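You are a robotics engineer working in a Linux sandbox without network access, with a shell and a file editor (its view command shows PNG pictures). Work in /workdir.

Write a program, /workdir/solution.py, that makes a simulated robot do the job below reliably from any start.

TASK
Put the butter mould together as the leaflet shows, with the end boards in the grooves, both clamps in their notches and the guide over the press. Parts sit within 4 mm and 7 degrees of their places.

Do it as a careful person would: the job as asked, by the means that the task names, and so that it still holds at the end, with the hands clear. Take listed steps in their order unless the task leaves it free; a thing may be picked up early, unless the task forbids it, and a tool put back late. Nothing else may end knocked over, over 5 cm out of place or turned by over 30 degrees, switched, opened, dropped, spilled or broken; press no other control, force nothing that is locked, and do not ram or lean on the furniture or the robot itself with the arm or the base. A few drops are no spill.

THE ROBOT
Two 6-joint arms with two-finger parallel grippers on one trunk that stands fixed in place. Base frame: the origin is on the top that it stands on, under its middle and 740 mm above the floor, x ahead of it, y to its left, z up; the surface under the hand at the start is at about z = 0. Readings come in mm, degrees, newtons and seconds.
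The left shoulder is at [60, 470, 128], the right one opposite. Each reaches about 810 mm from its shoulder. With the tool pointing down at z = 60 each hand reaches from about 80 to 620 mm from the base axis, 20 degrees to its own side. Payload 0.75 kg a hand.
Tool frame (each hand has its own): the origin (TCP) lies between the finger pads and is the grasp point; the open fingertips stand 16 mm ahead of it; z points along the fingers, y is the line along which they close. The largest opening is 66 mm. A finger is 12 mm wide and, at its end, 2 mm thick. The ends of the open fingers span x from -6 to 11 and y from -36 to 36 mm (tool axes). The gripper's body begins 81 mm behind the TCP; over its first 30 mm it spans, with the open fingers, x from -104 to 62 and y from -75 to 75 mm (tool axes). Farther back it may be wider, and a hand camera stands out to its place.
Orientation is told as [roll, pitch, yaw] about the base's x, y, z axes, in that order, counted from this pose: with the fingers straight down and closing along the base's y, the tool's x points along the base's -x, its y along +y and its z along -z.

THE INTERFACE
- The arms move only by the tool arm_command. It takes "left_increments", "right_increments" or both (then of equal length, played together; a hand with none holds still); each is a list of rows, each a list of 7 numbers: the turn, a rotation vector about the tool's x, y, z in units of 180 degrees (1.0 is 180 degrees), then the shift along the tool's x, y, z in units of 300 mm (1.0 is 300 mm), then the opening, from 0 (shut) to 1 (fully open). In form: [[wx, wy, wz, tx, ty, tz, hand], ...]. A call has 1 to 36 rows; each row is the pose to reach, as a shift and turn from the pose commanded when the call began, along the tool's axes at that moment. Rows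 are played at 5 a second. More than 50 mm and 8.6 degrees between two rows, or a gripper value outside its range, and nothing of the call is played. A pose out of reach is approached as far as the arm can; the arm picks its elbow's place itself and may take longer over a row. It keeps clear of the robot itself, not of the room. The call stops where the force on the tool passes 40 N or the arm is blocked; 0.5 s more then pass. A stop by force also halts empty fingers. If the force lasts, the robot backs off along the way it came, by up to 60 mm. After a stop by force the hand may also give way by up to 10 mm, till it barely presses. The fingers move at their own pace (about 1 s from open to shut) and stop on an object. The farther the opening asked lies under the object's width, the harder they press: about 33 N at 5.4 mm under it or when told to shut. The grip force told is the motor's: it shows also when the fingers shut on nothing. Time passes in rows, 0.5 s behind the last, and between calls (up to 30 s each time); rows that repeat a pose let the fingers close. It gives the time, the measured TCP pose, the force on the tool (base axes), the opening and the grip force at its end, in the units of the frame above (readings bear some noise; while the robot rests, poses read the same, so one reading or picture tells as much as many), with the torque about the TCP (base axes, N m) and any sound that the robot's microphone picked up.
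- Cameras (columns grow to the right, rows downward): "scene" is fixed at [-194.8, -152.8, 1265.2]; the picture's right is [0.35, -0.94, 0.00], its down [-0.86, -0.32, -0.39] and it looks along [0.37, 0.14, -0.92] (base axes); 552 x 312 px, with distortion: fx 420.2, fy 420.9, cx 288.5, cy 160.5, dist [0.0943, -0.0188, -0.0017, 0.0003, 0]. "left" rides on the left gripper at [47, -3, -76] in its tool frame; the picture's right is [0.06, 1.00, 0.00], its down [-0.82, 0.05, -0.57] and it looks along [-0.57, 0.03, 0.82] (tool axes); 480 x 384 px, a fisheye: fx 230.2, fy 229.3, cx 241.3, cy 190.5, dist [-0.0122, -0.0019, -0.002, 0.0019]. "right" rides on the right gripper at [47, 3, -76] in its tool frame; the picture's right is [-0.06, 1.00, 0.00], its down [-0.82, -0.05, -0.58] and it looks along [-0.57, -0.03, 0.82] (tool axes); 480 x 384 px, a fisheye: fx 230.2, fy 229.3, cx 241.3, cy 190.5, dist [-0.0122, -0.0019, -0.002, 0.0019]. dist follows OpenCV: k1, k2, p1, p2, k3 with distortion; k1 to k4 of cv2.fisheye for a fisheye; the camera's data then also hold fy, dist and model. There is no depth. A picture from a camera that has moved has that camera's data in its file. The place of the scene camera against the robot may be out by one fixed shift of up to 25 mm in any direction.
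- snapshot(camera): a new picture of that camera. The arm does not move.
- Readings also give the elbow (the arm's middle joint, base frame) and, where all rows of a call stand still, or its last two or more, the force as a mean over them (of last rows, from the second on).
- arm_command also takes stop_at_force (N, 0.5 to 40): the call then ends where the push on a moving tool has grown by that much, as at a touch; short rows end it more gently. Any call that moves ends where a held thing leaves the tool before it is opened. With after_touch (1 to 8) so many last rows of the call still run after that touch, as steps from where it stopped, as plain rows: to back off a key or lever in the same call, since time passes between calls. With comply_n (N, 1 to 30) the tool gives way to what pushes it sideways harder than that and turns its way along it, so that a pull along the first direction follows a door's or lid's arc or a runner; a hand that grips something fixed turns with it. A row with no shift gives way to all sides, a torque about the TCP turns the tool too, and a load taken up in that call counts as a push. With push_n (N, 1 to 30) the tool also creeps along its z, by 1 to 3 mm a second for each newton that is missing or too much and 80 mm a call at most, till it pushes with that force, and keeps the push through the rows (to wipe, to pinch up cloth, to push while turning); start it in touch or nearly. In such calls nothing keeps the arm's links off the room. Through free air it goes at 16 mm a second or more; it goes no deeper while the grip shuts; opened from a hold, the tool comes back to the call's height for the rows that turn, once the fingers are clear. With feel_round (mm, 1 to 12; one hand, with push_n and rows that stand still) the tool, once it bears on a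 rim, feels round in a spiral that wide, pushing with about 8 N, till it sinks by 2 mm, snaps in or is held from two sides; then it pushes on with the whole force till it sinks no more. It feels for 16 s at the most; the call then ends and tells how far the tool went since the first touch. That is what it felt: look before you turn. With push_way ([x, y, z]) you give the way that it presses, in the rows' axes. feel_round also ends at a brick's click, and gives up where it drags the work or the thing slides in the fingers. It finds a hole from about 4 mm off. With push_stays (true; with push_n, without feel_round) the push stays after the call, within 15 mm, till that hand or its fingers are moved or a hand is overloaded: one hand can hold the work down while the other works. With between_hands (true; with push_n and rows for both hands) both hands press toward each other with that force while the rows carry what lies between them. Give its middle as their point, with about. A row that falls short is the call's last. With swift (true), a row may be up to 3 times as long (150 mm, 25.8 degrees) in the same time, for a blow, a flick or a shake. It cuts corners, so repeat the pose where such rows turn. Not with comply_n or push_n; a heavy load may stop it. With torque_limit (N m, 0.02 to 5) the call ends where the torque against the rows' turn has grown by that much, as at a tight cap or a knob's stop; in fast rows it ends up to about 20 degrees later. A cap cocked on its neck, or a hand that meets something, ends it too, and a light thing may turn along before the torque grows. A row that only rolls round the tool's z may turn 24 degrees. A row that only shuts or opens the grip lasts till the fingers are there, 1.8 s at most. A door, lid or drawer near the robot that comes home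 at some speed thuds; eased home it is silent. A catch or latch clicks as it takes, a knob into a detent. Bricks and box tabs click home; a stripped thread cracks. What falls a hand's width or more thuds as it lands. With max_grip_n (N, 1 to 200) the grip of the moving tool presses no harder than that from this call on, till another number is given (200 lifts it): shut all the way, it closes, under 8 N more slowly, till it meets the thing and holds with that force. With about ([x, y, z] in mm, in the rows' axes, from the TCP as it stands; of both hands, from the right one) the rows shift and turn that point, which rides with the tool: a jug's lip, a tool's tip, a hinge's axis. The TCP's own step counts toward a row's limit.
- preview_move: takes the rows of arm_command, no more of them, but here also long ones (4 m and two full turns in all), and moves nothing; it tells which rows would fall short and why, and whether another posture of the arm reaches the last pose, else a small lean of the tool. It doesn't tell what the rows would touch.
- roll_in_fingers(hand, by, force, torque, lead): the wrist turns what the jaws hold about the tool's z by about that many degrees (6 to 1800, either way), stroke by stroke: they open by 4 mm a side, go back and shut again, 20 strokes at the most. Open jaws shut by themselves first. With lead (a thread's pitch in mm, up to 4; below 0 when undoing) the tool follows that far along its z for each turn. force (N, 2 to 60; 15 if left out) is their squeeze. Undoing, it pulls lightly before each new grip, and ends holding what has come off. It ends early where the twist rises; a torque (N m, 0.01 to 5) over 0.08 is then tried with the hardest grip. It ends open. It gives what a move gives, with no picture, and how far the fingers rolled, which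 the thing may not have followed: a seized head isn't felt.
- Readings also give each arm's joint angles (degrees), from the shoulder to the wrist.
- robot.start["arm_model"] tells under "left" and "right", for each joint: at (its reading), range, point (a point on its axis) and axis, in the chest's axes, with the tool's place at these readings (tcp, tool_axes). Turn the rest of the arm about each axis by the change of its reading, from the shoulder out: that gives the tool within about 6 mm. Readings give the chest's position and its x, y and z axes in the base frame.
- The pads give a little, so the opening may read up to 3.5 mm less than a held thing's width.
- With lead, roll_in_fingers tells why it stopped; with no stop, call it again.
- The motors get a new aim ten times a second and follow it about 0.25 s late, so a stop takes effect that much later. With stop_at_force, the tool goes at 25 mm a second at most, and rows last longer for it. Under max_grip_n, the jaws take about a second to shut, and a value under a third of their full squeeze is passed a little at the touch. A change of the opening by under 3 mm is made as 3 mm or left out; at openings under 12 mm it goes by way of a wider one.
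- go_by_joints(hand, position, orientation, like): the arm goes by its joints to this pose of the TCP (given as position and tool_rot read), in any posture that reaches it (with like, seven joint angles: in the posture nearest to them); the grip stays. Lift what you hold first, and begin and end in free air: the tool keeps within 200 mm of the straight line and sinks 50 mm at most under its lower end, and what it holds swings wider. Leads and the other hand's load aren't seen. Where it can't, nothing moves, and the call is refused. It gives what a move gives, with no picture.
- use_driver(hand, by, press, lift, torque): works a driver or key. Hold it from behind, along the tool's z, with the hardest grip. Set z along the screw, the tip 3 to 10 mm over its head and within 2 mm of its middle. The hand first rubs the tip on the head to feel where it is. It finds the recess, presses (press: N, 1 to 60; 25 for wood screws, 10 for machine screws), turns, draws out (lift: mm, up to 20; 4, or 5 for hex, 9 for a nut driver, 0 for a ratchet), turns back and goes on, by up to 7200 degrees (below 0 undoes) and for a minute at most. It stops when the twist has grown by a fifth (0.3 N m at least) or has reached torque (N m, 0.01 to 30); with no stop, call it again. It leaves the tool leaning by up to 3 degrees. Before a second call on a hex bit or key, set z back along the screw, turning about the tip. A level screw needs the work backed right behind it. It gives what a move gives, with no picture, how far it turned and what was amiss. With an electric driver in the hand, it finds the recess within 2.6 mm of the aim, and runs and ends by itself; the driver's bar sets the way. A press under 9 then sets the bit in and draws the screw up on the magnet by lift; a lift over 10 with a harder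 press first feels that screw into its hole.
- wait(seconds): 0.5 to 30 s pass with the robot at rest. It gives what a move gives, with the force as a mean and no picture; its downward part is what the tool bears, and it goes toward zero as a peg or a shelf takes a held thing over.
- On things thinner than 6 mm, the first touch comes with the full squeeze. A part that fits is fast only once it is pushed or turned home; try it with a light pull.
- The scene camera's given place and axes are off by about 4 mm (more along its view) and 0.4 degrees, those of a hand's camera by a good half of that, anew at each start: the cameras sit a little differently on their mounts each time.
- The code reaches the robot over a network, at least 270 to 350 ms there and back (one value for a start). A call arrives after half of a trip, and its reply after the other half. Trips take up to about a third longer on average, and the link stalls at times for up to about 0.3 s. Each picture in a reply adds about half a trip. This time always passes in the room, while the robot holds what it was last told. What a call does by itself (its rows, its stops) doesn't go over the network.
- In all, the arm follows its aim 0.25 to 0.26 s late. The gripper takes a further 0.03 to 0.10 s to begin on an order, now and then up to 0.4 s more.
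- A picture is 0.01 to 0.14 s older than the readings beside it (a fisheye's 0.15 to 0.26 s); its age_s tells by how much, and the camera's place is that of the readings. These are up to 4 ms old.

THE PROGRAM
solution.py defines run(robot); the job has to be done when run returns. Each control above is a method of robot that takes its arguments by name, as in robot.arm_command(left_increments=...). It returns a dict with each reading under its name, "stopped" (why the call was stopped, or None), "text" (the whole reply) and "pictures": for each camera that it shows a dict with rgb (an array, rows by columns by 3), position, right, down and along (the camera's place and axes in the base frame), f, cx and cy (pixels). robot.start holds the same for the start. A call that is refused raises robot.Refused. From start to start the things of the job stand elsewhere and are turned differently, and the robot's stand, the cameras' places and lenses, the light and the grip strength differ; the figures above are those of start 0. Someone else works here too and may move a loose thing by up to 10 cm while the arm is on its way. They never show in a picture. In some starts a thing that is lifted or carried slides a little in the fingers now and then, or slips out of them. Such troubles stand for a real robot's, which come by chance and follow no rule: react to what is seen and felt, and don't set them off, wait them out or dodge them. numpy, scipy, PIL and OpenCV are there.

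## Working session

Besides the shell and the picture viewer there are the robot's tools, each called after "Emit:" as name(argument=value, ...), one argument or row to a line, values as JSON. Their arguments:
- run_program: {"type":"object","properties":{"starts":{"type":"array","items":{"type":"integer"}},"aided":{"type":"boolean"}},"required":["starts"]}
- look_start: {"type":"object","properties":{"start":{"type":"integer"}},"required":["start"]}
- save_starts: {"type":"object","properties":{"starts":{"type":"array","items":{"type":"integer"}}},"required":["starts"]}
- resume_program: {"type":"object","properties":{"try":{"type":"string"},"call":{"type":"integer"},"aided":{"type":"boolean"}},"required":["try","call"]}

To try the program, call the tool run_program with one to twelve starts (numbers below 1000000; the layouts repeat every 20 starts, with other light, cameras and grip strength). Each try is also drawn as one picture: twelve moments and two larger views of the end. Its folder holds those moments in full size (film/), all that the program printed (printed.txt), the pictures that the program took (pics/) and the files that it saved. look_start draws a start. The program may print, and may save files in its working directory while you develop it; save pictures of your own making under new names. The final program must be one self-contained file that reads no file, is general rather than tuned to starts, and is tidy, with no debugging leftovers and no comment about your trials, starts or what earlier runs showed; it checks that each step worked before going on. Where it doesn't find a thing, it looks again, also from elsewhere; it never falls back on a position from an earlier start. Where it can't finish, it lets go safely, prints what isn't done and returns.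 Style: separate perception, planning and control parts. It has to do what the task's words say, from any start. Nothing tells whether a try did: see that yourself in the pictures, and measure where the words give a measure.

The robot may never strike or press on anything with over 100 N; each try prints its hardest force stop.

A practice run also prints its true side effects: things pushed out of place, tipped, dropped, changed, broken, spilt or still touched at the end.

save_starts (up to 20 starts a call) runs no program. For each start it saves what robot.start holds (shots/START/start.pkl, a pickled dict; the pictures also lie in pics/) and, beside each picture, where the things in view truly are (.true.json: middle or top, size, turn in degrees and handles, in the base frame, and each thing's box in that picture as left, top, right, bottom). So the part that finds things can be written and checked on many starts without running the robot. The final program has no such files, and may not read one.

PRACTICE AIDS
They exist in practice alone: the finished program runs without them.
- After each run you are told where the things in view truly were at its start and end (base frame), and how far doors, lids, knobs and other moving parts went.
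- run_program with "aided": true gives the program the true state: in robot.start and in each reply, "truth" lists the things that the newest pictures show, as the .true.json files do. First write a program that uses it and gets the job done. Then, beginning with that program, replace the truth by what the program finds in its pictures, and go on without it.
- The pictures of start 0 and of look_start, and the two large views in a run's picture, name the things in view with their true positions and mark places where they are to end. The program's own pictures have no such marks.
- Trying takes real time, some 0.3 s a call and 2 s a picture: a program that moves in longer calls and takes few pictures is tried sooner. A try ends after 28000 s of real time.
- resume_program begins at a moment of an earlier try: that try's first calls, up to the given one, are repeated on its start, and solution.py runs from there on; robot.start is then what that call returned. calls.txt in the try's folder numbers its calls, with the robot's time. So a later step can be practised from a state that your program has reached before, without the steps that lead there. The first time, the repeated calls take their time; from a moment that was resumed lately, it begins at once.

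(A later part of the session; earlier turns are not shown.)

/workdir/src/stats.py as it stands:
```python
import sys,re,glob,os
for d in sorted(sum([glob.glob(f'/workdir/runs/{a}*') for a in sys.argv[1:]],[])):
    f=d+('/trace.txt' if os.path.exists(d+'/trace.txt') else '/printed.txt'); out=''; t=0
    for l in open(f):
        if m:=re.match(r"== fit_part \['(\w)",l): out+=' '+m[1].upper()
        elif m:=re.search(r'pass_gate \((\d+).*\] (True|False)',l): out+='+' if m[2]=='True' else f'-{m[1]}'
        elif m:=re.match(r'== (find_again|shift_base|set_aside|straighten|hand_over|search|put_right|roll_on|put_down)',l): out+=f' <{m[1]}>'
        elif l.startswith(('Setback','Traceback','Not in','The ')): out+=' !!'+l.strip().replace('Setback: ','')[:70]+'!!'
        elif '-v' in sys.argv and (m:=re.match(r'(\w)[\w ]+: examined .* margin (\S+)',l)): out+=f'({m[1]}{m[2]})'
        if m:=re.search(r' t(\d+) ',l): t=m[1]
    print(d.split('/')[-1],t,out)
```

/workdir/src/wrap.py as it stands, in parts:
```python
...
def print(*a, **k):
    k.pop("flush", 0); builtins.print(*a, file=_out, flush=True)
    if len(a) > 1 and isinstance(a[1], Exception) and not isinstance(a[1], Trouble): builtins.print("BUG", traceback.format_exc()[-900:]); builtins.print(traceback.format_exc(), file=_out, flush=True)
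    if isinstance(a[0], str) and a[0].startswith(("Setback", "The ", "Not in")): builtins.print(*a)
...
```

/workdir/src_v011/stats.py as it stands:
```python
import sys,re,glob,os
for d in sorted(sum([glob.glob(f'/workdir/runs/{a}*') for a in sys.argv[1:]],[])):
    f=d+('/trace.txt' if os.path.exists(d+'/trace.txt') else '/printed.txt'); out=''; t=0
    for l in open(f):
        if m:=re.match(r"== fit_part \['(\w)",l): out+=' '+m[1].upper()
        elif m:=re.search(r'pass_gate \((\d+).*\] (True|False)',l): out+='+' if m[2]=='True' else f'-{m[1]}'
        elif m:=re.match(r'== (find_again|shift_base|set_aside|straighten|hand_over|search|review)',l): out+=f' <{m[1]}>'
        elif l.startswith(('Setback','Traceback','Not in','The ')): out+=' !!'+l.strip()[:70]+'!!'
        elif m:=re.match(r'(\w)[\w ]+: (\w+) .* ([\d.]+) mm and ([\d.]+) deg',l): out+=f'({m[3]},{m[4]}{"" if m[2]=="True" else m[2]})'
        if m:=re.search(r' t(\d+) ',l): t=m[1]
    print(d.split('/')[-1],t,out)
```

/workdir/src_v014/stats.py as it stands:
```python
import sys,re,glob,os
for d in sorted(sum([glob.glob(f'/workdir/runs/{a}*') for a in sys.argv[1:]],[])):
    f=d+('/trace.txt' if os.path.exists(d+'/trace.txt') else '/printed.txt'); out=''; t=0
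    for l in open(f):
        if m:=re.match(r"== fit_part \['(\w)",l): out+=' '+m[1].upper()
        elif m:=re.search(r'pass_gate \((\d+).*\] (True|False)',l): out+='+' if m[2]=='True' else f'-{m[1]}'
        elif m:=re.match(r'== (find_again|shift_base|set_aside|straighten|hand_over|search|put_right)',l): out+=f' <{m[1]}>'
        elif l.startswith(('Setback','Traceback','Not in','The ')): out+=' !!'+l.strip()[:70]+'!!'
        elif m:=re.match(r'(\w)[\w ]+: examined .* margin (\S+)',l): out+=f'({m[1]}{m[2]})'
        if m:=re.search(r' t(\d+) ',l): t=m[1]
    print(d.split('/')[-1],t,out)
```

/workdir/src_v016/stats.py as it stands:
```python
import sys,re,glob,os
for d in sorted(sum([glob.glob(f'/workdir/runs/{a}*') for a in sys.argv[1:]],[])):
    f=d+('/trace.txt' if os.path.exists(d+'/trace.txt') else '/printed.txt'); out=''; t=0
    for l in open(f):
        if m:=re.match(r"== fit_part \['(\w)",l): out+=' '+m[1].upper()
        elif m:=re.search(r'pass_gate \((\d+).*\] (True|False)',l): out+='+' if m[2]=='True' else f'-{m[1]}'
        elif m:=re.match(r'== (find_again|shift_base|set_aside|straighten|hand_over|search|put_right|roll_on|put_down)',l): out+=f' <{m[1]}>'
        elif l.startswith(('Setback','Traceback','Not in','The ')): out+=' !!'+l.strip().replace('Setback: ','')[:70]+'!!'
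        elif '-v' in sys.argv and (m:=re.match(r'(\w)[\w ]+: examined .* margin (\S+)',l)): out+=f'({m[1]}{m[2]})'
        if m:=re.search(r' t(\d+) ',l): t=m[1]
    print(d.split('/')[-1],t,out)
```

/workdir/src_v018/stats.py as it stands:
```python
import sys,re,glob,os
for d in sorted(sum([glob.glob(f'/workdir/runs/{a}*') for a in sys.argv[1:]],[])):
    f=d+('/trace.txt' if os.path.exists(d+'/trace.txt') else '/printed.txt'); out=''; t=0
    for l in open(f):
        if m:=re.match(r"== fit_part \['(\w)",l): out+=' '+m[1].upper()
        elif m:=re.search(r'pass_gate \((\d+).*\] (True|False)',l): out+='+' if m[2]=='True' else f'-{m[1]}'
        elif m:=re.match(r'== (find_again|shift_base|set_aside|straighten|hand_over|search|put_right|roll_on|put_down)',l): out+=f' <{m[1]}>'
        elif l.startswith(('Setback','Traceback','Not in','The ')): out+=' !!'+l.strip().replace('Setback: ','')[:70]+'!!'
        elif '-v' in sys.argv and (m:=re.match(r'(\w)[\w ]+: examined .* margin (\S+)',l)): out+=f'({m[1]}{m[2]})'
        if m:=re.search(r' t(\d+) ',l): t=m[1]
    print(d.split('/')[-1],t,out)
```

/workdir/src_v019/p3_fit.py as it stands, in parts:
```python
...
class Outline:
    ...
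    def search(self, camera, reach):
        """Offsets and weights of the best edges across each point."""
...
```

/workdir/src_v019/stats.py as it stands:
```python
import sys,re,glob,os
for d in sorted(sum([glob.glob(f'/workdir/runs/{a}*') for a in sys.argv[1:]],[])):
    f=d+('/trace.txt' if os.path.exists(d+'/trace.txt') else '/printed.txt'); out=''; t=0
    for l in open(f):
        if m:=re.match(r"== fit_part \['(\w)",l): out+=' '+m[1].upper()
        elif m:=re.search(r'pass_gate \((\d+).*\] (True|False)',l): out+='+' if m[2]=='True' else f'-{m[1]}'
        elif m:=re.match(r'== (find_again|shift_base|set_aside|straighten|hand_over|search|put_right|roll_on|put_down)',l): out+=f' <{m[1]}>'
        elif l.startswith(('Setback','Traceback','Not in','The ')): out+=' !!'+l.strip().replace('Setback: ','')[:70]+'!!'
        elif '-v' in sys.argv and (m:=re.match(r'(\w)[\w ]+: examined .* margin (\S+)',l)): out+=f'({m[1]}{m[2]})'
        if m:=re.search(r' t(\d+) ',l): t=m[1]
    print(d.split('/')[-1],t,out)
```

Emit:
run_program(
  starts=[112,113,114,115,116,117,118,119,120,121,122,123],
  aided=true,
)

```text
start 112: the program ran to its end; ended at 1806 s after 621 calls; force stops 1, the hardest at 40 N; side effects: bm side1 was dropped, not set down; bm press was dropped, not set down; picture: runs/020_start112/film.png
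truly, at the start (base frame, mm): butter mould base middle [236.0, -74.0, 23.0], turned -78.0 degrees; long mould side middle [279.0, 111.0, 48.0], turned -178.0 degrees; mould end board middle [246.0, -226.0, 44.0], turned -88.0 degrees; mould clamp middle [365.0, -294.0, 25.0], turned 177.0 degrees; long mould side middle [277.0, 186.0, 48.0], turned 2.0 degrees; mould end board middle [248.0, -291.0, 44.0], turned -88.0 degrees; mould clamp middle [406.0, -288.0, 25.0], turned -177.0 degrees; butter press middle [427.0, 125.0, 61.0], turned 80.0 degrees; press guide middle [423.0, -23.0, 25.0], turned -107.0 degrees; butter mould board middle [340.0, -52.0, 12.0], turned -88.0 degrees; butter mould leaflet middle [652.0, -35.0, 133.0], turned -81.0 degrees
truly, at the end (base frame, mm): butter mould base middle [235.0, -49.0, 23.0], turned -90.0 degrees; long mould side middle [192.0, -50.0, 63.0], turned -90.0 degrees; mould end board middle [234.0, 11.0, 68.0], turned 90.0 degrees; mould clamp middle [234.0, -127.0, 91.0], turned 90.0 degrees; long mould side middle [276.0, -50.0, 63.0], turned 90.0 degrees; mould end board middle [235.0, -111.0, 68.0], turned 90.0 degrees; mould clamp middle [233.0, 28.0, 91.0], turned 90.0 degrees; butter press middle [235.0, -49.0, 85.0], turned 90.0 degrees; press guide middle [235.0, -50.0, 102.0], turned -90.0 degrees
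Setback: the left arm was stopped: DROP side 2
Setback: the left arm was stopped: stopped in row 24 (left hand): the held thing left the tool; the commanded pose is now the measured one
Setback: the left arm was stopped: stopped in row 4 (left hand): the force on the tool passed its limit at 40 N (the readings are from after the stop); the commanded pose is now the measured one
Setback: the left hand's fingers don't get round the part
Setback: the right arm was stopped: DROP end 1
Setback: the fingers can't get at the end 1
Setback: the fingers can't get at the end 1
Setback: the fingers can't get at the end 1
Setback: there is no way to take the end 1
Setback: there is no way to take the end 1 to its seat
Setback: there is no way to take the end 1 to its seat
Setback: the left arm was stopped: DROP press
The mould is put together.

start 113: the program ran to its end; ended at 1190 s after 452 calls; force stops 0; side effects: none; picture: runs/020_start113/film.png
truly, at the start (base frame, mm): butter mould base middle [170.0, 52.0, 23.0], turned -92.0 degrees; long mould side middle [185.0, 216.0, 48.0], turned 178.0 degrees; mould end board middle [130.0, -117.0, 44.0], turned -92.0 degrees; mould clamp middle [214.0, -320.0, 19.0], turned 66.0 degrees; long mould side middle [187.0, 291.0, 48.0], turned -2.0 degrees; mould end board middle [128.0, -182.0, 44.0], turned -92.0 degrees; mould clamp middle [333.0, -218.0, 25.0], turned -36.0 degrees; butter press middle [350.0, 232.0, 61.0], turned -88.0 degrees; press guide middle [366.0, 40.0, 25.0], turned 1.0 degrees; butter mould board middle [235.0, 50.0, 12.0], turned -92.0 degrees; butter mould leaflet middle [523.0, -33.0, 133.0], turned -88.0 degrees
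truly, at the end (base frame, mm): butter mould base middle [191.0, 25.0, 23.0], turned -62.0 degrees; long mould side middle [153.0, 5.0, 63.0], turned -62.0 degrees; mould end board middle [218.0, -29.0, 68.0], turned 118.0 degrees; mould clamp middle [227.0, -43.0, 91.0], turned 118.0 degrees; long mould side middle [228.0, 45.0, 63.0], turned 118.0 degrees; mould end board middle [161.0, 78.0, 68.0], turned 118.0 degrees; mould clamp middle [154.0, 94.0, 91.0], turned -62.0 degrees; butter press middle [189.0, 25.0, 85.0], turned -62.0 degrees; press guide middle [189.0, 27.0, 102.0], turned -62.0 degrees
Setback: the left arm was stopped: DROP side 1
Setback: the right arm was stopped: DROP end 1
Setback: the left arm was stopped: DROP press
The mould is put together.

start 114: the program ran to its end; ended at 1616 s after 579 calls; force stops 0; side effects: none; picture: runs/020_start114/film.png
truly, at the start (base frame, mm): butter mould base middle [196.0, 13.0, 21.0], turned 90.0 degrees; long mould side middle [286.0, 144.0, 48.0], turned -180.0 degrees; mould end board middle [242.0, -191.0, 44.0], turned -90.0 degrees; mould clamp middle [368.0, -282.0, 25.0], turned 121.0 degrees; long mould side middle [286.0, 219.0, 48.0], turned 0.0 degrees; mould end board middle [242.0, -256.0, 44.0], turned -90.0 degrees; mould clamp middle [467.0, -305.0, 25.0], turned -170.0 degrees; butter press middle [451.0, 164.0, 61.0], turned -86.0 degrees; press guide middle [394.0, -1.0, 25.0], turned -173.0 degrees; butter mould board middle [341.0, -21.0, 12.0], turned -90.0 degrees; butter mould leaflet middle [621.0, -100.0, 133.0], turned -91.0 degrees
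truly, at the end (base frame, mm): butter mould base middle [243.0, -25.0, 23.0], turned 91.0 degrees; long mould side middle [200.0, -26.0, 63.0], turned -89.0 degrees; mould end board middle [243.0, 35.0, 68.0], turned -89.0 degrees; mould clamp middle [241.0, 51.0, 91.0], turned -89.0 degrees; long mould side middle [285.0, -25.0, 63.0], turned 91.0 degrees; mould end board middle [244.0, -86.0, 68.0], turned 91.0 degrees; mould clamp middle [244.0, -103.0, 91.0], turned 90.0 degrees; butter press middle [243.0, -27.0, 85.0], turned -90.0 degrees; press guide middle [243.0, -28.0, 102.0], turned 91.0 degrees
Setback: the left arm was stopped: DROP side 2
Setback: the right arm was stopped: DROP end 1
Setback: the part in the seat side -y didn't sit right
Setback: the part in the seat side -y didn't sit right
Setback: the part in the seat side +y didn't sit right
Setback: the part in the seat end -x didn't sit right
Setback: the right arm was stopped: DROP guide
The mould is put together.

start 115: the program ran to its end; ended at 958 s after 379 calls; force stops 0; side effects: none; picture: runs/020_start115/film.png
truly, at the start (base frame, mm): butter mould base middle [227.0, 9.0, 22.0], turned 7.0 degrees; long mould side middle [290.0, 160.0, 48.0], turned 180.0 degrees; mould end board middle [245.0, -175.0, 44.0], turned -90.0 degrees; mould clamp middle [309.0, -315.0, 19.0], turned 78.0 degrees; long mould side middle [290.0, 235.0, 48.0], turned 0.0 degrees; mould end board middle [245.0, -240.0, 44.0], turned -90.0 degrees; mould clamp middle [159.0, -178.0, 19.0], turned 162.0 degrees; butter press middle [437.0, 276.0, 60.0], turned 88.0 degrees; press guide middle [452.0, -39.0, 25.0], turned 16.0 degrees; butter mould board middle [345.0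, -5.0, 12.0], turned -90.0 degrees; butter mould leaflet middle [639.0, 28.0, 133.0], turned -86.0 degrees
truly, at the end (base frame, mm): butter mould base middle [268.0, 6.0, 22.0], turned 5.0 degrees; long mould side middle [264.0, 48.0, 62.0], turned -175.0 degrees; mould end board middle [207.0, 0.0, 66.0], turned 5.0 degrees; mould clamp middle [190.0, -1.0, 89.0], turned -175.0 degrees; long mould side middle [271.0, -36.0, 62.0], turned 5.0 degrees; mould end board middle [327.0, 10.0, 67.0], turned -175.0 degrees; mould clamp middle [344.0, 11.0, 91.0], turned -175.0 degrees; butter press middle [265.0, 6.0, 84.0], turned -175.0 degrees; press guide middle [266.0, 6.0, 101.0], turned 5.0 degrees
Setback: the left arm was stopped: DROP side 2
Setback: the right arm was stopped: DROP end 1
Setback: the left arm was stopped: DROP press
The mould is put together.

start 116: the program ran to its end; ended at 1101 s after 414 calls; force stops 0; side effects: none; picture: runs/020_start116/film.png
truly, at the start (base frame, mm): butter mould base middle [244.0, 50.0, 23.0], turned 58.0 degrees; long mould side middle [282.0, 207.0, 48.0], turned 178.0 degrees; mould end board middle [228.0, -127.0, 44.0], turned -92.0 degrees; mould clamp middle [339.0, -244.0, 25.0], turned -143.0 degrees; long mould side middle [285.0, 282.0, 48.0], turned -2.0 degrees; mould end board middle [226.0, -192.0, 44.0], turned -92.0 degrees; mould clamp middle [223.0, -262.0, 14.0], turned 61.0 degrees; butter press middle [473.0, 329.0, 58.0], turned -157.0 degrees; press guide middle [408.0, 93.0, 25.0], turned 177.0 degrees; butter mould board middle [333.0, 40.0, 12.0], turned -92.0 degrees; butter mould leaflet middle [663.0, -6.0, 133.0], turned -100.0 degrees
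truly, at the end (base frame, mm): butter mould base middle [272.0, 1.0, 23.0], turned 19.0 degrees; long mould side middle [258.0, 41.0, 63.0], turned -161.0 degrees; mould end board middle [214.0, -19.0, 68.0], turned 19.0 degrees; mould clamp middle [344.0, 25.0, 91.0], turned 19.0 degrees; long mould side middle [286.0, -39.0, 63.0], turned 18.0 degrees; mould end board middle [329.0, 19.0, 68.0], turned 19.0 degrees; mould clamp middle [199.0, -23.0, 91.0], turned -161.0 degrees; butter press middle [272.0, 2.0, 85.0], turned -161.0 degrees; press guide middle [272.0, 1.0, 102.0], turned -161.0 degrees
Setback: the left arm was stopped: DROP side 1
Setback: the right arm was stopped: DROP end 2
Setback: the left arm was stopped: DROP guide
The mould is put together.

start 117: the program ran to its end; ended at 1057 s after 424 calls; force stops 0; side effects: none; picture: runs/020_start117/film.png
truly, at the start (base frame, mm): butter mould base middle [278.0, -41.0, 23.0], turned -91.0 degrees; long mould side middle [292.0, 123.0, 48.0], turned 179.0 degrees; mould end board middle [239.0, -211.0, 44.0], turned -91.0 degrees; mould clamp middle [363.0, -244.0, 30.0], turned 2.0 degrees; long mould side middle [294.0, 198.0, 48.0], turned -1.0 degrees; mould end board middle [237.0, -276.0, 44.0], turned -91.0 degrees; mould clamp middle [203.0, -248.0, 25.0], turned -94.0 degrees; butter press middle [298.0, 292.0, 50.0], turned -124.0 degrees; press guide middle [438.0, -92.0, 25.0], turned 31.0 degrees; butter mould board middle [343.0, -43.0, 12.0], turned -91.0 degrees; butter mould leaflet middle [653.0, 26.0, 133.0], turned -83.0 degrees
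truly, at the end (base frame, mm): butter mould base middle [278.0, -33.0, 23.0], turned -93.0 degrees; long mould side middle [237.0, -31.0, 63.0], turned -93.0 degrees; mould end board middle [276.0, -93.0, 68.0], turned -93.0 degrees; mould clamp middle [282.0, 44.0, 91.0], turned -93.0 degrees; long mould side middle [320.0, -36.0, 63.0], turned 87.0 degrees; mould end board middle [282.0, 27.0, 68.0], turned 87.0 degrees; mould clamp middle [274.0, -110.0, 91.0], turned -93.0 degrees; butter press middle [279.0, -32.0, 85.0], turned 87.0 degrees; press guide middle [279.0, -31.0, 102.0], turned -93.0 degrees
Setback: the left arm was stopped: DROP side 1
Setback: the right arm was stopped: DROP end 1
Setback: the right hand's fingers don't get round the part
Setback: the left arm was stopped: DROP press
The mould is put together.

start 118: the program ran to its end; ended at 1170 s after 280 calls; force stops 0; side effects: none; picture: runs/020_start118/film.png
truly, at the start (base frame, mm): butter mould base middle [207.0, 116.0, 22.0], turned -172.0 degrees; long mould side middle [284.0, 250.0, 48.0], turned 175.0 degrees; mould end board middle [211.0, -80.0, 44.0], turned -95.0 degrees; mould clamp middle [306.0, -309.0, 19.0], turned 70.0 degrees; long mould side middle [290.0, 325.0, 48.0], turned -5.0 degrees; mould end board middle [205.0, -144.0, 44.0], turned -95.0 degrees; mould clamp middle [401.0, -176.0, 25.0], turned -21.0 degrees; butter press middle [450.0, 257.0, 61.0], turned -91.0 degrees; press guide middle [409.0, 74.0, 25.0], turned -9.0 degrees; butter mould board middle [325.0, 81.0, 12.0], turned -95.0 degrees; butter mould leaflet middle [626.0, -53.0, 133.0], turned -90.0 degrees
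truly, at the end (base frame, mm): butter mould base middle [259.0, 69.0, 23.0], turned 167.0 degrees; long mould side middle [272.0, 119.0, 64.0], turned 167.0 degrees; mould end board middle [264.0, 66.0, 49.0], turned 77.0 degrees; mould clamp middle [306.0, -309.0, 19.0], turned 70.0 degrees; long mould side middle [248.0, 20.0, 63.0], turned -13.0 degrees; mould end board middle [206.0, -144.0, 44.0], turned -95.0 degrees; mould clamp middle [401.0, -176.0, 25.0], turned -21.0 degrees; butter press middle [450.0, 257.0, 61.0], turned -91.0 degrees; press guide middle [410.0, 74.0, 25.0], turned -9.0 degrees; butter mould board middle [325.0, 81.0, 12.0], turned -95.0 degrees
Setback: the left arm was stopped: DROP side 2
Setback: the right arm was stopped: DROP end 1
Setback: the part in the seat side -y didn't sit right
Setback: the base can't be found
Setback: the base can't be found
Setback: the base can't be found
Setback: the base can't be found
Not in place: end -x, end +x, clamp -x, clamp +x, press, guide

start 119: the program ran to its end; ended at 1450 s after 645 calls; force stops 0; side effects: none; picture: runs/020_start119/film.png
truly, at the start (base frame, mm): butter mould base middle [199.0, -1.0, 22.0], turned -51.0 degrees; long mould side middle [290.0, 160.0, 48.0], turned 180.0 degrees; mould end board middle [245.0, -175.0, 44.0], turned -90.0 degrees; mould clamp middle [492.0, -219.0, 30.0], turned 170.0 degrees; long mould side middle [290.0, 235.0, 48.0], turned 0.0 degrees; mould end board middle [245.0, -240.0, 44.0], turned -90.0 degrees; mould clamp middle [151.0, -237.0, 19.0], turned -22.0 degrees; butter press middle [455.0, 180.0, 61.0], turned -86.0 degrees; press guide middle [429.0, -105.0, 25.0], turned -104.0 degrees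; butter mould board middle [345.0, -5.0, 12.0], turned -90.0 degrees; butter mould leaflet middle [658.0, 36.0, 133.0], turned -87.0 degrees
truly, at the end (base frame, mm): butter mould base middle [258.0, -10.0, 23.0], turned -80.0 degrees; long mould side middle [299.0, -4.0, 63.0], turned 100.0 degrees; mould end board middle [213.0, -135.0, 35.0], turned -85.0 degrees; mould clamp middle [492.0, -219.0, 30.0], turned 170.0 degrees; long mould side middle [216.0, -17.0, 63.0], turned 100.0 degrees; mould end board middle [356.0, -173.0, 44.0], turned -59.0 degrees; mould clamp middle [151.0, -237.0, 19.0], turned -22.0 degrees; butter press middle [455.0, 180.0, 61.0], turned -86.0 degrees; press guide middle [429.0, -105.0, 25.0], turned -104.0 degrees
Setback: the left arm was stopped: DROP side 2
Setback: the right arm was stopped: DROP end 1
Setback: the end 2 doesn't go in
Setback: the end 2 doesn't go in
Setback: the end 2 doesn't go in
Setback: the end 2 doesn't go in
Not in place: end -x, end +x, clamp -x, clamp +x, press, guide

start 120: the program ran to its end; ended at 955 s after 381 calls; force stops 0; side effects: none; picture: runs/020_start120/film.png
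truly, at the start (base frame, mm): butter mould base middle [219.0, -3.0, 22.0], turned -10.0 degrees; long mould side middle [264.0, 174.0, 48.0], turned -180.0 degrees; mould end board middle [221.0, -162.0, 44.0], turned -90.0 degrees; mould clamp middle [263.0, -311.0, 19.0], turned -115.0 degrees; long mould side middle [263.0, 249.0, 48.0], turned 0.0 degrees; mould end board middle [221.0, -227.0, 44.0], turned -90.0 degrees; mould clamp middle [362.0, -294.0, 25.0], turned 21.0 degrees; butter press middle [400.0, 242.0, 61.0], turned -89.0 degrees; press guide middle [433.0, 92.0, 25.0], turned 180.0 degrees; butter mould board middle [320.0, 9.0, 12.0], turned -90.0 degrees; butter mould leaflet middle [650.0, -80.0, 133.0], turned -94.0 degrees
truly, at the end (base frame, mm): butter mould base middle [244.0, -4.0, 22.0], turned 0.0 degrees; long mould side middle [243.0, 38.0, 62.0], turned 180.0 degrees; mould end board middle [183.0, -4.0, 66.0], turned 0.0 degrees; mould clamp middle [166.0, -4.0, 89.0], turned 0.0 degrees; long mould side middle [243.0, -46.0, 62.0], turned 0.0 degrees; mould end board middle [304.0, -4.0, 67.0], turned 0.0 degrees; mould clamp middle [320.0, -4.0, 91.0], turned 0.0 degrees; butter press middle [244.0, -5.0, 84.0], turned 0.0 degrees; press guide middle [244.0, -5.0, 101.0], turned -180.0 degrees
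Setback: the left arm was stopped: DROP side 1
Setback: the right arm was stopped: DROP end 2
Setback: the left arm was stopped: DROP guide
The mould is put together.

start 121: the program ran to its end; ended at 1021 s after 402 calls; force stops 0; side effects: none; picture: runs/020_start121/film.png
truly, at the start (base frame, mm): butter mould base middle [249.0, 5.0, 23.0], turned -86.0 degrees; long mould side middle [249.0, 170.0, 48.0], turned -176.0 degrees; mould end board middle [225.0, -167.0, 44.0], turned -86.0 degrees; mould clamp middle [330.0, -293.0, 19.0], turned -86.0 degrees; long mould side middle [244.0, 245.0, 48.0], turned 4.0 degrees; mould end board middle [229.0, -232.0, 44.0], turned -86.0 degrees; mould clamp middle [423.0, -231.0, 25.0], turned 12.0 degrees; butter press middle [285.0, 337.0, 55.0], turned 76.0 degrees; press guide middle [410.0, -43.0, 25.0], turned -105.0 degrees; butter mould board middle [314.0, 9.0, 12.0], turned -86.0 degrees; butter mould leaflet middle [631.0, -93.0, 133.0], turned -91.0 degrees
truly, at the end (base frame, mm): butter mould base middle [236.0, -7.0, 23.0], turned -76.0 degrees; long mould side middle [278.0, 3.0, 63.0], turned 104.0 degrees; mould end board middle [250.0, -66.0, 68.0], turned -76.0 degrees; mould clamp middle [255.0, -82.0, 91.0], turned -76.0 degrees; long mould side middle [195.0, -17.0, 63.0], turned -76.0 degrees; mould end board middle [221.0, 51.0, 68.0], turned -76.0 degrees; mould clamp middle [218.0, 68.0, 91.0], turned -76.0 degrees; butter press middle [236.0, -8.0, 85.0], turned -77.0 degrees; press guide middle [236.0, -7.0, 102.0], turned -76.0 degrees
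Setback: the left arm was stopped: DROP side 2
Setback: the right arm was stopped: DROP end 2
Setback: the right arm was stopped: DROP clamp 1
The mould is put together.

start 122: the program ran to its end; ended at 443 s after 123 calls; force stops 0; side effects: none; picture: runs/020_start122/film.png
truly, at the start (base frame, mm): butter mould base middle [218.0, 3.0, 23.0], turned 35.0 degrees; long mould side middle [268.0, 161.0, 48.0], turned 174.0 degrees; mould end board middle [189.0, -167.0, 44.0], turned -96.0 degrees; mould clamp middle [289.0, -314.0, 19.0], turned 112.0 degrees; long mould side middle [275.0, 236.0, 48.0], turned -6.0 degrees; mould end board middle [183.0, -232.0, 44.0], turned -96.0 degrees; mould clamp middle [387.0, -306.0, 25.0], turned -13.0 degrees; butter press middle [416.0, 147.0, 61.0], turned 91.0 degrees; press guide middle [409.0, -15.0, 25.0], turned 167.0 degrees; butter mould board middle [306.0, -8.0, 12.0], turned -96.0 degrees; butter mould leaflet middle [648.0, -110.0, 133.0], turned -85.0 degrees
truly, at the end (base frame, mm): butter mould base middle [241.0, 4.0, 23.0], turned 35.0 degrees; long mould side middle [216.0, 38.0, 62.0], turned -145.0 degrees; mould end board middle [189.0, -167.0, 44.0], turned -96.0 degrees; mould clamp middle [289.0, -314.0, 19.0], turned 112.0 degrees; long mould side middle [275.0, 236.0, 48.0], turned -6.0 degrees; mould end board middle [183.0, -232.0, 44.0], turned -96.0 degrees; mould clamp middle [387.0, -306.0, 25.0], turned -13.0 degrees; butter press middle [416.0, 147.0, 61.0], turned 91.0 degrees; press guide middle [409.0, -15.0, 25.0], turned 167.0 degrees
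Setback: the left arm was stopped: DROP side 1
Setback: the side 1 can't be found
Setback: the side 1 can't be found
Setback: the side 1 can't be found
Setback: the side 1 can't be found
Not in place: side -y, side +y, end -x, end +x, clamp -x, clamp +x, press, guide

start 123: the program ran to its end; ended at 1247 s after 480 calls; force stops 1, the hardest at 45 N; side effects: none; picture: runs/020_start123/film.png
truly, at the start (base frame, mm): butter mould base middle [217.0, 11.0, 22.0], turned 90.0 degrees; long mould side middle [295.0, 159.0, 48.0], turned 178.0 degrees; mould end board middle [241.0, -175.0, 44.0], turned -92.0 degrees; mould clamp middle [405.0, -196.0, 30.0], turned 117.0 degrees; long mould side middle [297.0, 234.0, 48.0], turned -2.0 degrees; mould end board middle [240.0, -240.0, 44.0], turned -92.0 degrees; mould clamp middle [403.0, -307.0, 19.0], turned -91.0 degrees; butter press middle [463.0, 200.0, 61.0], turned 93.0 degrees; press guide middle [440.0, 22.0, 25.0], turned 43.0 degrees; butter mould board middle [346.0, -7.0, 12.0], turned -92.0 degrees; butter mould leaflet middle [654.0, 20.0, 133.0], turned -96.0 degrees
truly, at the end (base frame, mm): butter mould base middle [252.0, -30.0, 23.0], turned 89.0 degrees; long mould side middle [210.0, -30.0, 63.0], turned -91.0 degrees; mould end board middle [250.0, -91.0, 68.0], turned 89.0 degrees; mould clamp middle [253.0, 47.0, 91.0], turned -91.0 degrees; long mould side middle [294.0, -31.0, 63.0], turned 89.0 degrees; mould end board middle [252.0, 30.0, 68.0], turned 90.0 degrees; mould clamp middle [251.0, -107.0, 91.0], turned -91.0 degrees; butter press middle [252.0, -31.0, 85.0], turned 89.0 degrees; press guide middle [252.0, -30.0, 102.0], turned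 89.0 degrees
Setback: the left arm was stopped: DROP side 2
Setback: the left arm was stopped: stopped in row 4 (left hand): the force on the tool passed its limit at 45 N (the readings are from after the stop); the commanded pose is now the measured one
Setback: the right arm was stopped: DROP end 1
Setback: the right arm was stopped: DROP clamp 2
The mould is put together.
```

```bash
cd /workdir && python3 src/stats.py 020 | sed 's/!!the \(left\|right\) arm was stopped: /!!/g' | cut -c1-520; grep -n "==\|Setback" runs/020_start112/trace.txt | sed -n 8,42p | cut -c1-170
```

```text
020_start112 1800  <shift_base> S+ S !!DROP side 2!! S <hand_over> !!stopped in row 24 (left hand): the held thin!! S !!stopped in row 4 (left hand): the force on t!! S !!the left hand's fingers don't get round the part!! S <hand_over>+ E !!DROP end 1!! E+ E !!the fingers can't get at the end 1!! E !!the fingers can't get at the end 1!! E !!the fingers can't get at the end 1!! E !!there is no way to take the end 1!! E <find_again> <find_again> <find_again> <find_again> !!there is no way to take the end 1 to its sea
020_start113 1180  <shift_base> S !!DROP side 1!! S <hand_over>+ S+ E !!DROP end 1!! E <find_again> <find_again> <find_again>+ E+ C++ C++ P !!DROP press!! P <hand_over>+ G++ !!The mould is put together.!!
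020_start114 1609  <shift_base> S+ S !!DROP side 2!! S <hand_over>+ E !!DROP end 1!! <find_again> <put_right> <straighten> !!the part in the seat side -y didn't sit right!! <put_right> !!the part in the seat side -y didn't sit right!! <put_right> <straighten> !!the part in the seat side +y didn't sit right!! S+ E+ <put_right> !!the part in the seat end -x didn't sit right!! E <hand_over>-65+ E+ C++ C++ P+ G !!DROP guide!! G++ !!The mould is put together.!!
020_start115 948  <shift_base> S+ S !!DROP side 2!! S <hand_over>+ E !!DROP end 1!! E+ E+ C++ C++ P !!DROP press!! P+ G <find_again>++ !!The mould is put together.!!
020_start116 1094  <shift_base> S !!DROP side 1!! S+ S+ E+ E !!DROP end 2!! E+ C <hand_over>++ C++ P+ G !!DROP guide!! G <hand_over>++ !!The mould is put together.!!
020_start117 1051  S !!DROP side 1!! S+ S+ E !!DROP end 1!! <find_again> E !!the right hand's fingers don't get round the part!! E+ E+ C++ C++ P !!DROP press!! P+ G++ !!The mould is put together.!!
020_start118 1153  <shift_base> S+ S !!DROP side 2!! <find_again> S+ E !!DROP end 1!! <put_right> <straighten> !!the part in the seat side -y didn't sit right!! <find_again> !!the base can't be found!! <find_again> !!the base can't be found!! <find_again> !!the base can't be found!! <find_again> !!the base can't be found!! !!Not in place: end -x, end +x, clamp -x, clamp +x, press, guide!!
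020_start119 1444  <shift_base> S+ S !!DROP side 2!! S <hand_over>+ E !!DROP end 1!! E-65-65-65-65-65-65-65-65 !!the end 2 doesn't go in!! <put_down> E-65-65-65-65-65-65-65-65 !!the end 2 doesn't go in!! <put_down> E-65-65-65-65-65-65-65-65 !!the end 2 doesn't go in!! <put_down> E-65-65-65-65-65-65-65-65 !!the end 2 doesn't go in!! <put_down> !!Not in place: end -x, end +x, clamp -x, clamp +x, press, guide!!
020_start120 945  <shift_base> S !!DROP side 1!! S+ S+ E+ E !!DROP end 2!! E <roll_on> <hand_over>+ C++ C++ P+ G !!DROP guide!! G++ !!The mould is put together.!!
020_start121 1013  <shift_base> S+ S !!DROP side 2!! S+ E+ E !!DROP end 2!! E <roll_on> <hand_over>+ C !!DROP clamp 1!! C++ C++ P+ G++ !!The mould is put together.!!
020_start122 433  <shift_base> S !!DROP side 1!! <find_again> !!the side 1 can't be found!! <find_again> !!the side 1 can't be found!! <find_again> !!the side 1 can't be found!! <find_again> !!the side 1 can't be found!! !!Not in place: side -y, side +y, end -x, end +x, clamp -x, clamp +x, pr!!
020_start123 1239  <shift_base> S+ S !!DROP side 2!! S !!stopped in row 4 (left hand): the force on t!! S <hand_over>-9+ E !!DROP end 1!! E+ E+ C++ C !!DROP clamp 2!! C <hand_over>++ P+ G++ !!The mould is put together.!!
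18:== take ['base']
31:== fit_part ['side']
35:== take ['side 1']
72:== fit_part ['side']
75:== take ['side 2']
82:== DROP side 2 at row 7
83:Setback: the left arm was stopped: DROP side 2
88:== find side 2 scene #74 True 5s q0.90 [-52.8 209.9  27.6] lean 90 [ 1.9  3.7 -2.3] 89.8/90
89:== confirm ['side 2']
92:== find side 2 left #76 True 5s q0.84 [-55.1 207.7  32.1] lean 89 [-0.3  1.4  2. ] 88.5/90
105:== fit_part ['side']
109:== take ['side 2']
116:== hand_over ['side 2']
118:Setback: the left arm was stopped: stopped in row 24 (left hand): the held thing left the tool; the commanded pose is now the measured one
123:== find side 2 scene #101 True 6s q0.80 [-34.4 184.   34.4] lean 94 [ 0.8  0.2 -1.6] 94.0/93
124:== confirm ['side 2']
127:== find side 2 left #103 True 5s q0.94 [-35.1 183.6  37.3] lean 93 [ 0.1 -0.1  1.2] 93.1/93
136:== fit_part ['side']
139:== take ['side 2']
146:Setback: the left arm was stopped: stopped in row 4 (left hand): the force on the tool passed its limit at 40 N (the readings are from after the stop); the commanded 
161:== fit_part ['side']
165:== take ['side 2']
173:Setback: the left hand's fingers don't get round the part
184:== fit_part ['side']
187:== take ['side 2']
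194:== hand_over ['side 2']
232:== fit_part ['end']
235:== take ['end 1']
242:== DROP end 1 at row 5
243:Setback: the right arm was stopped: DROP end 1
248:== find end 1 scene #203 True 5s q0.79 [ -97.3 -159.    59.9] lean 100 [ 2.8 -3.8 14.2] 100.2/33
249:== confirm ['end 1']
252:== find end 1 right #205 True 2s q0.97 [-100.7 -155.    48. ] lean 31 [-0.2  0.2  1.5] 31.5/33
265:== fit_part ['end']
268:== take ['end 2']
```

```bash
cd /workdir && sed -n '78,86p;105,119p;139,147p' runs/020_start112/trace.txt | cut -c1-190; grep -n -A4 -B2 "DROP press at" runs/020_start11[2357]/trace.txt | grep -v TEXT | cut -c1-190 | grep "n[0-9]* at\|DROP press at\|opening"; grep -n -A4 "DROP side . at" runs/020_start*/trace.txt | grep "opening" | cut -c1-150
```

```text
    #64 l n8 at[281.8 182.   69.3] miss[ 0.8  0.1 -0.6][-0.  -0.   0.4] F[ 1.1 -1.   3.7] w54.0
    #65 opening 0 -> 13.5 f20.3 at[282.4 182.6  68.6]
    #66 l n6 at[281.5 184.8  98.2] miss[-0.9  2.3 -2.4][0.1 0.2 0.2] F[ 0.4 -1.7 -7.4] w13.5
  #67 v15 t188 l 0.5s d[-0.3 -0.   0.7]   |side 2 <0.93> [-0.4  0.1  0.6] 0.8/1 hold [ 2.8 -0.3 57.2] [   0.3   -6.1 -179.7]
== DROP side 2 at row 7
Setback: the left arm was stopped: DROP side 2
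    #69 opening 0 -> 0.0 f13.7 at[287.2 164.1 198.9]
    #71 opening 11 -> 11.0 f0.0 at[287.2 163.9 199. ]
    #72 l n7 at[287.4 163.6 246.5] miss[ 0.2 -0.3 -0.5][ 0.  -0.1 -0.2] F[-5.2  5.8 -4.7] w11.0
== fit_part ['side']
    #86 r n16 at[ 319.3 -448.2  242.2] miss[-0.7  1.8  4.2][ 0.7 -0.6 -0.2] F[7.1 0.5 2. ] w66.1
    #87 l n21 at[198.2 104.4  86.4] miss[ 2.5 -1.5 -1.7][ 0.7 -0.8 -0.5] F[ 0.6 -0.8  3.2] w66.1
  #88 v20 t269 l 0.7s d[-0.4  0.4 -0.6]   |side 2 <0.85> [-0.6  0.8  1.1] 89.9/90
== take ['side 2']
    #89 l n3 at[197.  104.3  67.3] miss[ 0.9 -0.7  0.3][ 0.  -0.3 -0.1] F[ 0.4 -1.9  5.2] w21.4
  #90 v21 t272 l 0.7s d[-0.3  0.  -0.5]   |side 2 <0.86> [-0.7  0.6  0.5] 90.0/90
    #91 l n5 at[196.6 102.8  40.6] miss[ 0.8 -1.9 -0.2][0.2 0.1 0.4] F[ 0.4 -0.5  4.3] w21.4
    #92 opening 0 -> 4.9 f19.8 at[196.3 102.9  39.5]
    #93 l n6 at[194.7 105.9  69.1] miss[-1.6  2.9 -2.4][0.3 0.1 0. ] F[ 0.  -1.4 -7.5] w4.9
  #94 v22 t280 l 0.4s d[ 0.1 -0.  -0. ]   |side 2 <0.87> [-0.2  0.1 -0. ] 90.3/90 hold [-87.5  10.5  79.3] [  86.4  -89.8 -175.7]
== hand_over ['side 2']
   TEXT time: 286.9 | left_position: [293.7, -22.0, 221.1] | left_tool_rot: [29.7, -41.0, -85.5] | left_wrist_force: [-0.8, 4.2, -1.9] | left_moment: [-0.17, -0.09, -0.15] | left_grip_width:
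Setback: the left arm was stopped: stopped in row 24 (left hand): the held thing left the tool; the commanded pose is now the measured one
    #96 opening 0 -> 0.0 f14.5 at[299.8 -22.5 221.9]
== take ['side 2']
    #112 l n3 at[330.2 220.6  79.6] miss[ 1.2 -0.6  0.4][-0.2 -0.2 -0. ] F[ 0.5 -0.8  4.1] w21.4
  #113 v27 t350 l 0.5s d[-0.  -0.6 -0.2]   |side 2 <0.89> [ 0.4 -0.1  0.6] 93.0/93
    #114 l n7 at[334.3 215.8  50.7] miss[ 7.3 -3.  12.5][-1.6 -1.6  0.8] F[-2.3  5.6 21.4] w21.1
    #115 l n3 at[334.8 215.4  50.4] miss[ 7.8 -3.4 12.2][-1.5 -1.8  0.6] F[-2.6  6.1 30.2] w21.1
    #116 l n3 at[334.9 215.2  50.4] miss[ 7.9 -3.6 12.2][-1.7 -1.7  0.7] F[-1.5  6.8 36.3] w20.9
   TEXT time: 358.7 | left_position: [330.7, 216.5, 49.6] | left_tool_rot: [-3.4, -20.5, -35.3] | left_wrist_force: [-2.5, 2.6, 2.1] | left_moment: [-0.11, -0.1, -0.04] | left_grip_width: 21
Setback: the left arm was stopped: stopped in row 4 (left hand): the force on the tool passed its limit at 40 N (the readings are from after the stop); the commanded pose is now the measured
    #119 opening 32 -> 32.2 f0.0 at[337.4 217.3  50.7]
runs/020_start112/trace.txt-686-    #518 l n6 at[433.1 124.6 130.5] miss[-0.4  1.8 -4.4][0.2 0.5 0.1] F[ 1.  -0.9 -7.2] w26.8
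runs/020_start112/trace.txt:688:== DROP press at row 11
runs/020_start112/trace.txt-690-    #521 opening 0 -> 0.0 f13.9 at[374.9  49.3 230.9]
runs/020_start112/trace.txt-691-    #523 opening 11 -> 11.0 f0.0 at[374.9  49.3 230.9]
runs/020_start112/trace.txt-692-    #524 l n7 at[376.7  47.3 273.8] miss[ 1.8 -2.  -5.1][0.5 0.2 0.2] F[-10.3  13.5 -10.2] w11.0
runs/020_start113/trace.txt-430-    #339 l n6 at[360.3 233.4 131.7] miss[-2.2  1.2 -2.5][0.2 0.2 0.1] F[ 2.1 -1.5 -5.7] w26.9
runs/020_start113/trace.txt:432:== DROP press at row 23
runs/020_start113/trace.txt-434-    #342 opening 0 -> 0.0 f22.6 at[206.1  27.6 226.8]
runs/020_start113/trace.txt-435-    #344 opening 11 -> 10.9 f0.0 at[206.   27.4 226.9]
runs/020_start113/trace.txt-436-    #345 l n7 at[206.5  24.2 269.7] miss[ 0.5 -3.1 -5.2][0.5 0.1 0.1] F[-4.8 13.8 -8.1] w10.9
runs/020_start115/trace.txt-363-    #287 l n6 at[445.4 285.2 127.9] miss[-2.1  1.2 -2.3][0.2 0.2 0.4] F[ 2.2 -0.1 -6.7] w27.0
runs/020_start115/trace.txt:365:== DROP press at row 27
runs/020_start115/trace.txt-367-    #290 opening 0 -> 0.0 f15.9 at[366.3  88.8 235.9]
runs/020_start115/trace.txt-368-    #292 opening 11 -> 10.8 f0.1 at[366.9  88.  235.8]
runs/020_start115/trace.txt-369-    #293 l n7 at[367.5  87.  278. ] miss[ 0.6 -1.1 -5.7][0.2 0.1 0.4] F[-9.5 11.5 -9.7] w10.8
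runs/020_start117/trace.txt-417-    #327 l n6 at[301.1 289.8 126.4] miss[-1.6  1.3  1.4][ 0.  -0.2 -0.3] F[ 0.7  0.2 -6.9] w26.9
runs/020_start117/trace.txt:419:== DROP press at row 11
runs/020_start117/trace.txt-421-    #330 opening 0 -> 0.0 f20.9 at[316.3 232.  236.1]
runs/020_start117/trace.txt-422-    #332 opening 11 -> 11.0 f0.0 at[316.4 231.8 236.1]
runs/020_start117/trace.txt-423-    #333 l n7 at[316.4 229.6 279.3] miss[ 0.  -2.2 -4.8][ 0.2  0.4 -0.5] F[-3.8  4.7 -5.2] w11.0
runs/020_start112/trace.txt-84-    #69 opening 0 -> 0.0 f13.7 at[287.2 164.1 198.9]
runs/020_start112/trace.txt-85-    #71 opening 11 -> 11.0 f0.0 at[287.2 163.9 199. ]
runs/020_start113/trace.txt-43-    #35 opening 0 -> 0.0 f22.7 at[193.7 216.4 194.9]
runs/020_start113/trace.txt-44-    #37 opening 11 -> 10.9 f0.0 at[193.9 216.5 195.5]
runs/020_start114/trace.txt-83-    #68 opening 0 -> 0.0 f22.3 at[308.3  97.3 208.3]
runs/020_start114/trace.txt-84-    #70 opening 11 -> 11.0 f0.2 at[308.3  97.2 208.3]
runs/020_start115/trace.txt-78-    #61 opening 0 -> 0.0 f14.0 at[311.1  44.2 211.1]
runs/020_start115/trace.txt-79-    #63 opening 11 -> 10.8 f0.1 at[311.2  44.  211.1]
runs/020_start116/trace.txt-46-    #38 opening 0 -> 0.0 f24.3 at[286.8 196.8 193.6]
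runs/020_start116/trace.txt-47-    #40 opening 11 -> 11.1 f0.0 at[285.8 195.5 193.8]
runs/020_start117/trace.txt-25-    #19 opening 0 -> 0.0 f19.2 at[299.1 123.7 190.6]
runs/020_start117/trace.txt-26-    #21 opening 11 -> 11.0 f0.1 at[299.1 123.6 191. ]
runs/020_start118/trace.txt-83-    #66 opening 0 -> 0.0 f23.3 at[251.2  50.6 189.7]
runs/020_start118/trace.txt-84-    #68 opening 11 -> 10.9 f0.0 at[251.8  49.6 189.7]
runs/020_start119/trace.txt-86-    #70 opening 0 -> 0.0 f23.4 at[289.2 199.3 198.6]
runs/020_start119/trace.txt-87-    #72 opening 11 -> 11.0 f0.1 at[289.8 199.1 199. ]
runs/020_start120/trace.txt-44-    #36 opening 0 -> 0.0 f20.8 at[243.5  40.8 151.6]
runs/020_start120/trace.txt-45-    #38 opening 11 -> 11.1 f0.0 at[243.6  41.  150.8]
runs/020_start121/trace.txt-84-    #68 opening 0 -> 0.0 f23.9 at[223.2  17.7 197.7]
runs/020_start121/trace.txt-85-    #70 opening 11 -> 11.1 f0.1 at[223.4  17.3 196.6]
runs/020_start122/trace.txt-44-    #36 opening 0 -> 0.0 f24.1 at[214.3  26.5 153.7]
runs/020_start122/trace.txt-45-    #38 opening 11 -> 10.9 f0.0 at[213.9  26.6 153.2]
runs/020_start123/trace.txt-85-    #70 opening 0 -> 0.0 f24.2 at[326.9  64.8 209.2]
runs/020_start123/trace.txt-86-    #72 opening 11 -> 10.9 f0.0 at[327.   64.5 209.4]
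```

```bash
cd /workdir && sed -n '688,780p' runs/020_start112/trace.txt | grep "==\|opening\|Setback\|--" | cut -c1-170 | head -30; grep -A9 "DROP press at" runs/020_start11[57]/trace.txt | grep "find" | cut -c1-170; python3 - <<'EOF'
import pickle,glob,re
for d in sorted(glob.glob('/workdir/runs/020_start11[23567]')):
    log,_=pickle.load(open(d+'/log.pkl','rb'))
    print(d[-3:],[(i,re.findall(r'sound[^\n]*|heard[^\n]*',r.get('text',''))[0][:50]) for i,(k,kw,r) in enumerate(log) if re.search('thud',r.get('text',''))])
EOF
```

```text
== DROP press at row 11
Setback: the left arm was stopped: DROP press
    #521 opening 0 -> 0.0 f13.9 at[374.9  49.3 230.9]
    #523 opening 11 -> 11.0 f0.0 at[374.9  49.3 230.9]
== find press scene #526 True 4s q0.98 [ 59.5 140.6  61.3] lean 0 [ 2.6  1.7 -0.3] 0.2/0
== confirm ['press']
== find press left #528 True 3s q0.96 [ 58.  139.2  61.1] lean 0 [ 1.1  0.2 -0.3] 0.2/0
== fit_part ['press']
== take ['press']
    #541 opening 0 -> 27.0 f20.1 at[397.9  87.7 101.3]
   -- line_up (65.0,)  None off [-0.4  0.2 72.3] ends [-0.4 -0.1 72.5] [-0.4  0.4 72.2]
   -- sink (60.0,)  True off [ 0.1 -0.2 57. ] ends [ 0.1 -0.2 57.2] [ 0.1 -0.1 56.7]
   -- pass_gate (65.0,) [0. 0.] True off [ 2.5  0.4 57.4] ends [ 2.5  1.3 56.6] [ 2.5 -0.5 58.2]
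   -- sink (3.5,)  True off [0.7 0.5 2.1] ends [0.7 0.3 2. ] [0.7 0.6 2.2]
   -- descend (2.5,)  True off [0.7 0.5 2.1] ends [0.7 0.3 2. ] [0.7 0.6 2.2]
    #569 opening 43 -> 42.8 f0.0 at[237.7 -51.  126.3]
== fit_part ['guide']
== take ['guide']
    #580 opening 0 -> 46.4 f20.2 at[425.9 -27.2  41.9]
   -- line_up (35.0,)  None off [ 0.3 -0.2 44.1] ends [ 0.3 -0.4 43.5] [ 0.3 -0.1 44.7]
   -- sink (30.0,)  True off [ 1.2 -0.5 29.3] ends [ 1.2 -0.4 29.3] [ 1.2 -0.6 29.3]
   -- pass_gate (35.0,) [0. 0.] True off [ 0.8 -0.8 29.3] ends [ 0.8 -0.8 29.5] [ 0.8 -0.8 29.2]
runs/020_start115/trace.txt-== find press scene #295 True 5s q0.59 [ 33.  124.   65.7] lean 8 [-0.2 -7.9 -9.2] 8.0/21
runs/020_start117/trace.txt-== find press scene #335 True 5s q0.86 [-38.5 333.4  49.5] lean 4 [ 1.4  3.  -6.2] 4.3/5
112 [(68, 'heard: thud'), (95, 'heard: thud'), (520, 'heard: thud')]
113 []
115 [(122, 'heard: thud'), (289, 'heard: thud')]
116 [(148, 'heard: thud')]
117 [(103, 'heard: thud'), (329, 'heard: thud')]
```

```bash
cd /workdir && python3 - <<'EOF'
import pickle,glob,re,numpy as np,os
for d in ['010_start21','010_start35','014_start72','017_start69','019_start109','020_start112']:
    log,_=pickle.load(open(f'runs/{d}/log.pkl','rb'))
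    for i,(k,kw,r) in enumerate(log):
        if 'left the tool' in (r.get('stopped') or ''):
            side='left' if 'left hand' in r['stopped'] else 'right'; j=i
            while log[j][0]=='snapshot' or kw and log[j][1].get(side+'_increments',[[0]*7])[-1][6]==0: j-=1
            g=log[j+1][2] if log[j+1][0]!='snapshot' else log[j+2][2]
            print(d,i,side,'width',g[side+'_grip_width'],'force',g[side+'_gripper_force'],'since grip %.0fs'%(r['time']-g['time']),'from',g[side+'_position'],'at',r[side+'_position'],r['stopped'][:18],len(kw[side+'_increments']))
# phases of slides
import collections
ph=collections.Counter()
for f in sorted(glob.glob('runs/01[4-9]*/trace.txt')+glob.glob('runs/02*/trace.txt')):
    last=None;n=0;t0=0
    for l in open(f):
        m=re.search(r' t(\d+) .*\|(\w+ ?\d?) <[^|]*hold \[(.*?)\] \[(.*?)\]',l)
        if re.search(r'opening [1-9]',l): last=None;n=0
        if m:
            t,name=int(m[1]),m[2]; p=[float(x) for x in m[3].split()]; r=[float(x) for x in m[4].split()]; n+=1
            if last and last[1]==name:
                if abs(p[2]-last[2][2])>2.5 or abs(r[1]-last[3][1])>3.2: ph[n]+=1
            last=(t,name,p,r)
print(sorted(ph.items()))
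EOF
```

```text
Traceback (most recent call last):
  File "<stdin>", line 3, in <module>
FileNotFoundError: [Errno 2] No such file or directory: 'runs/010_start21/log.pkl'
```

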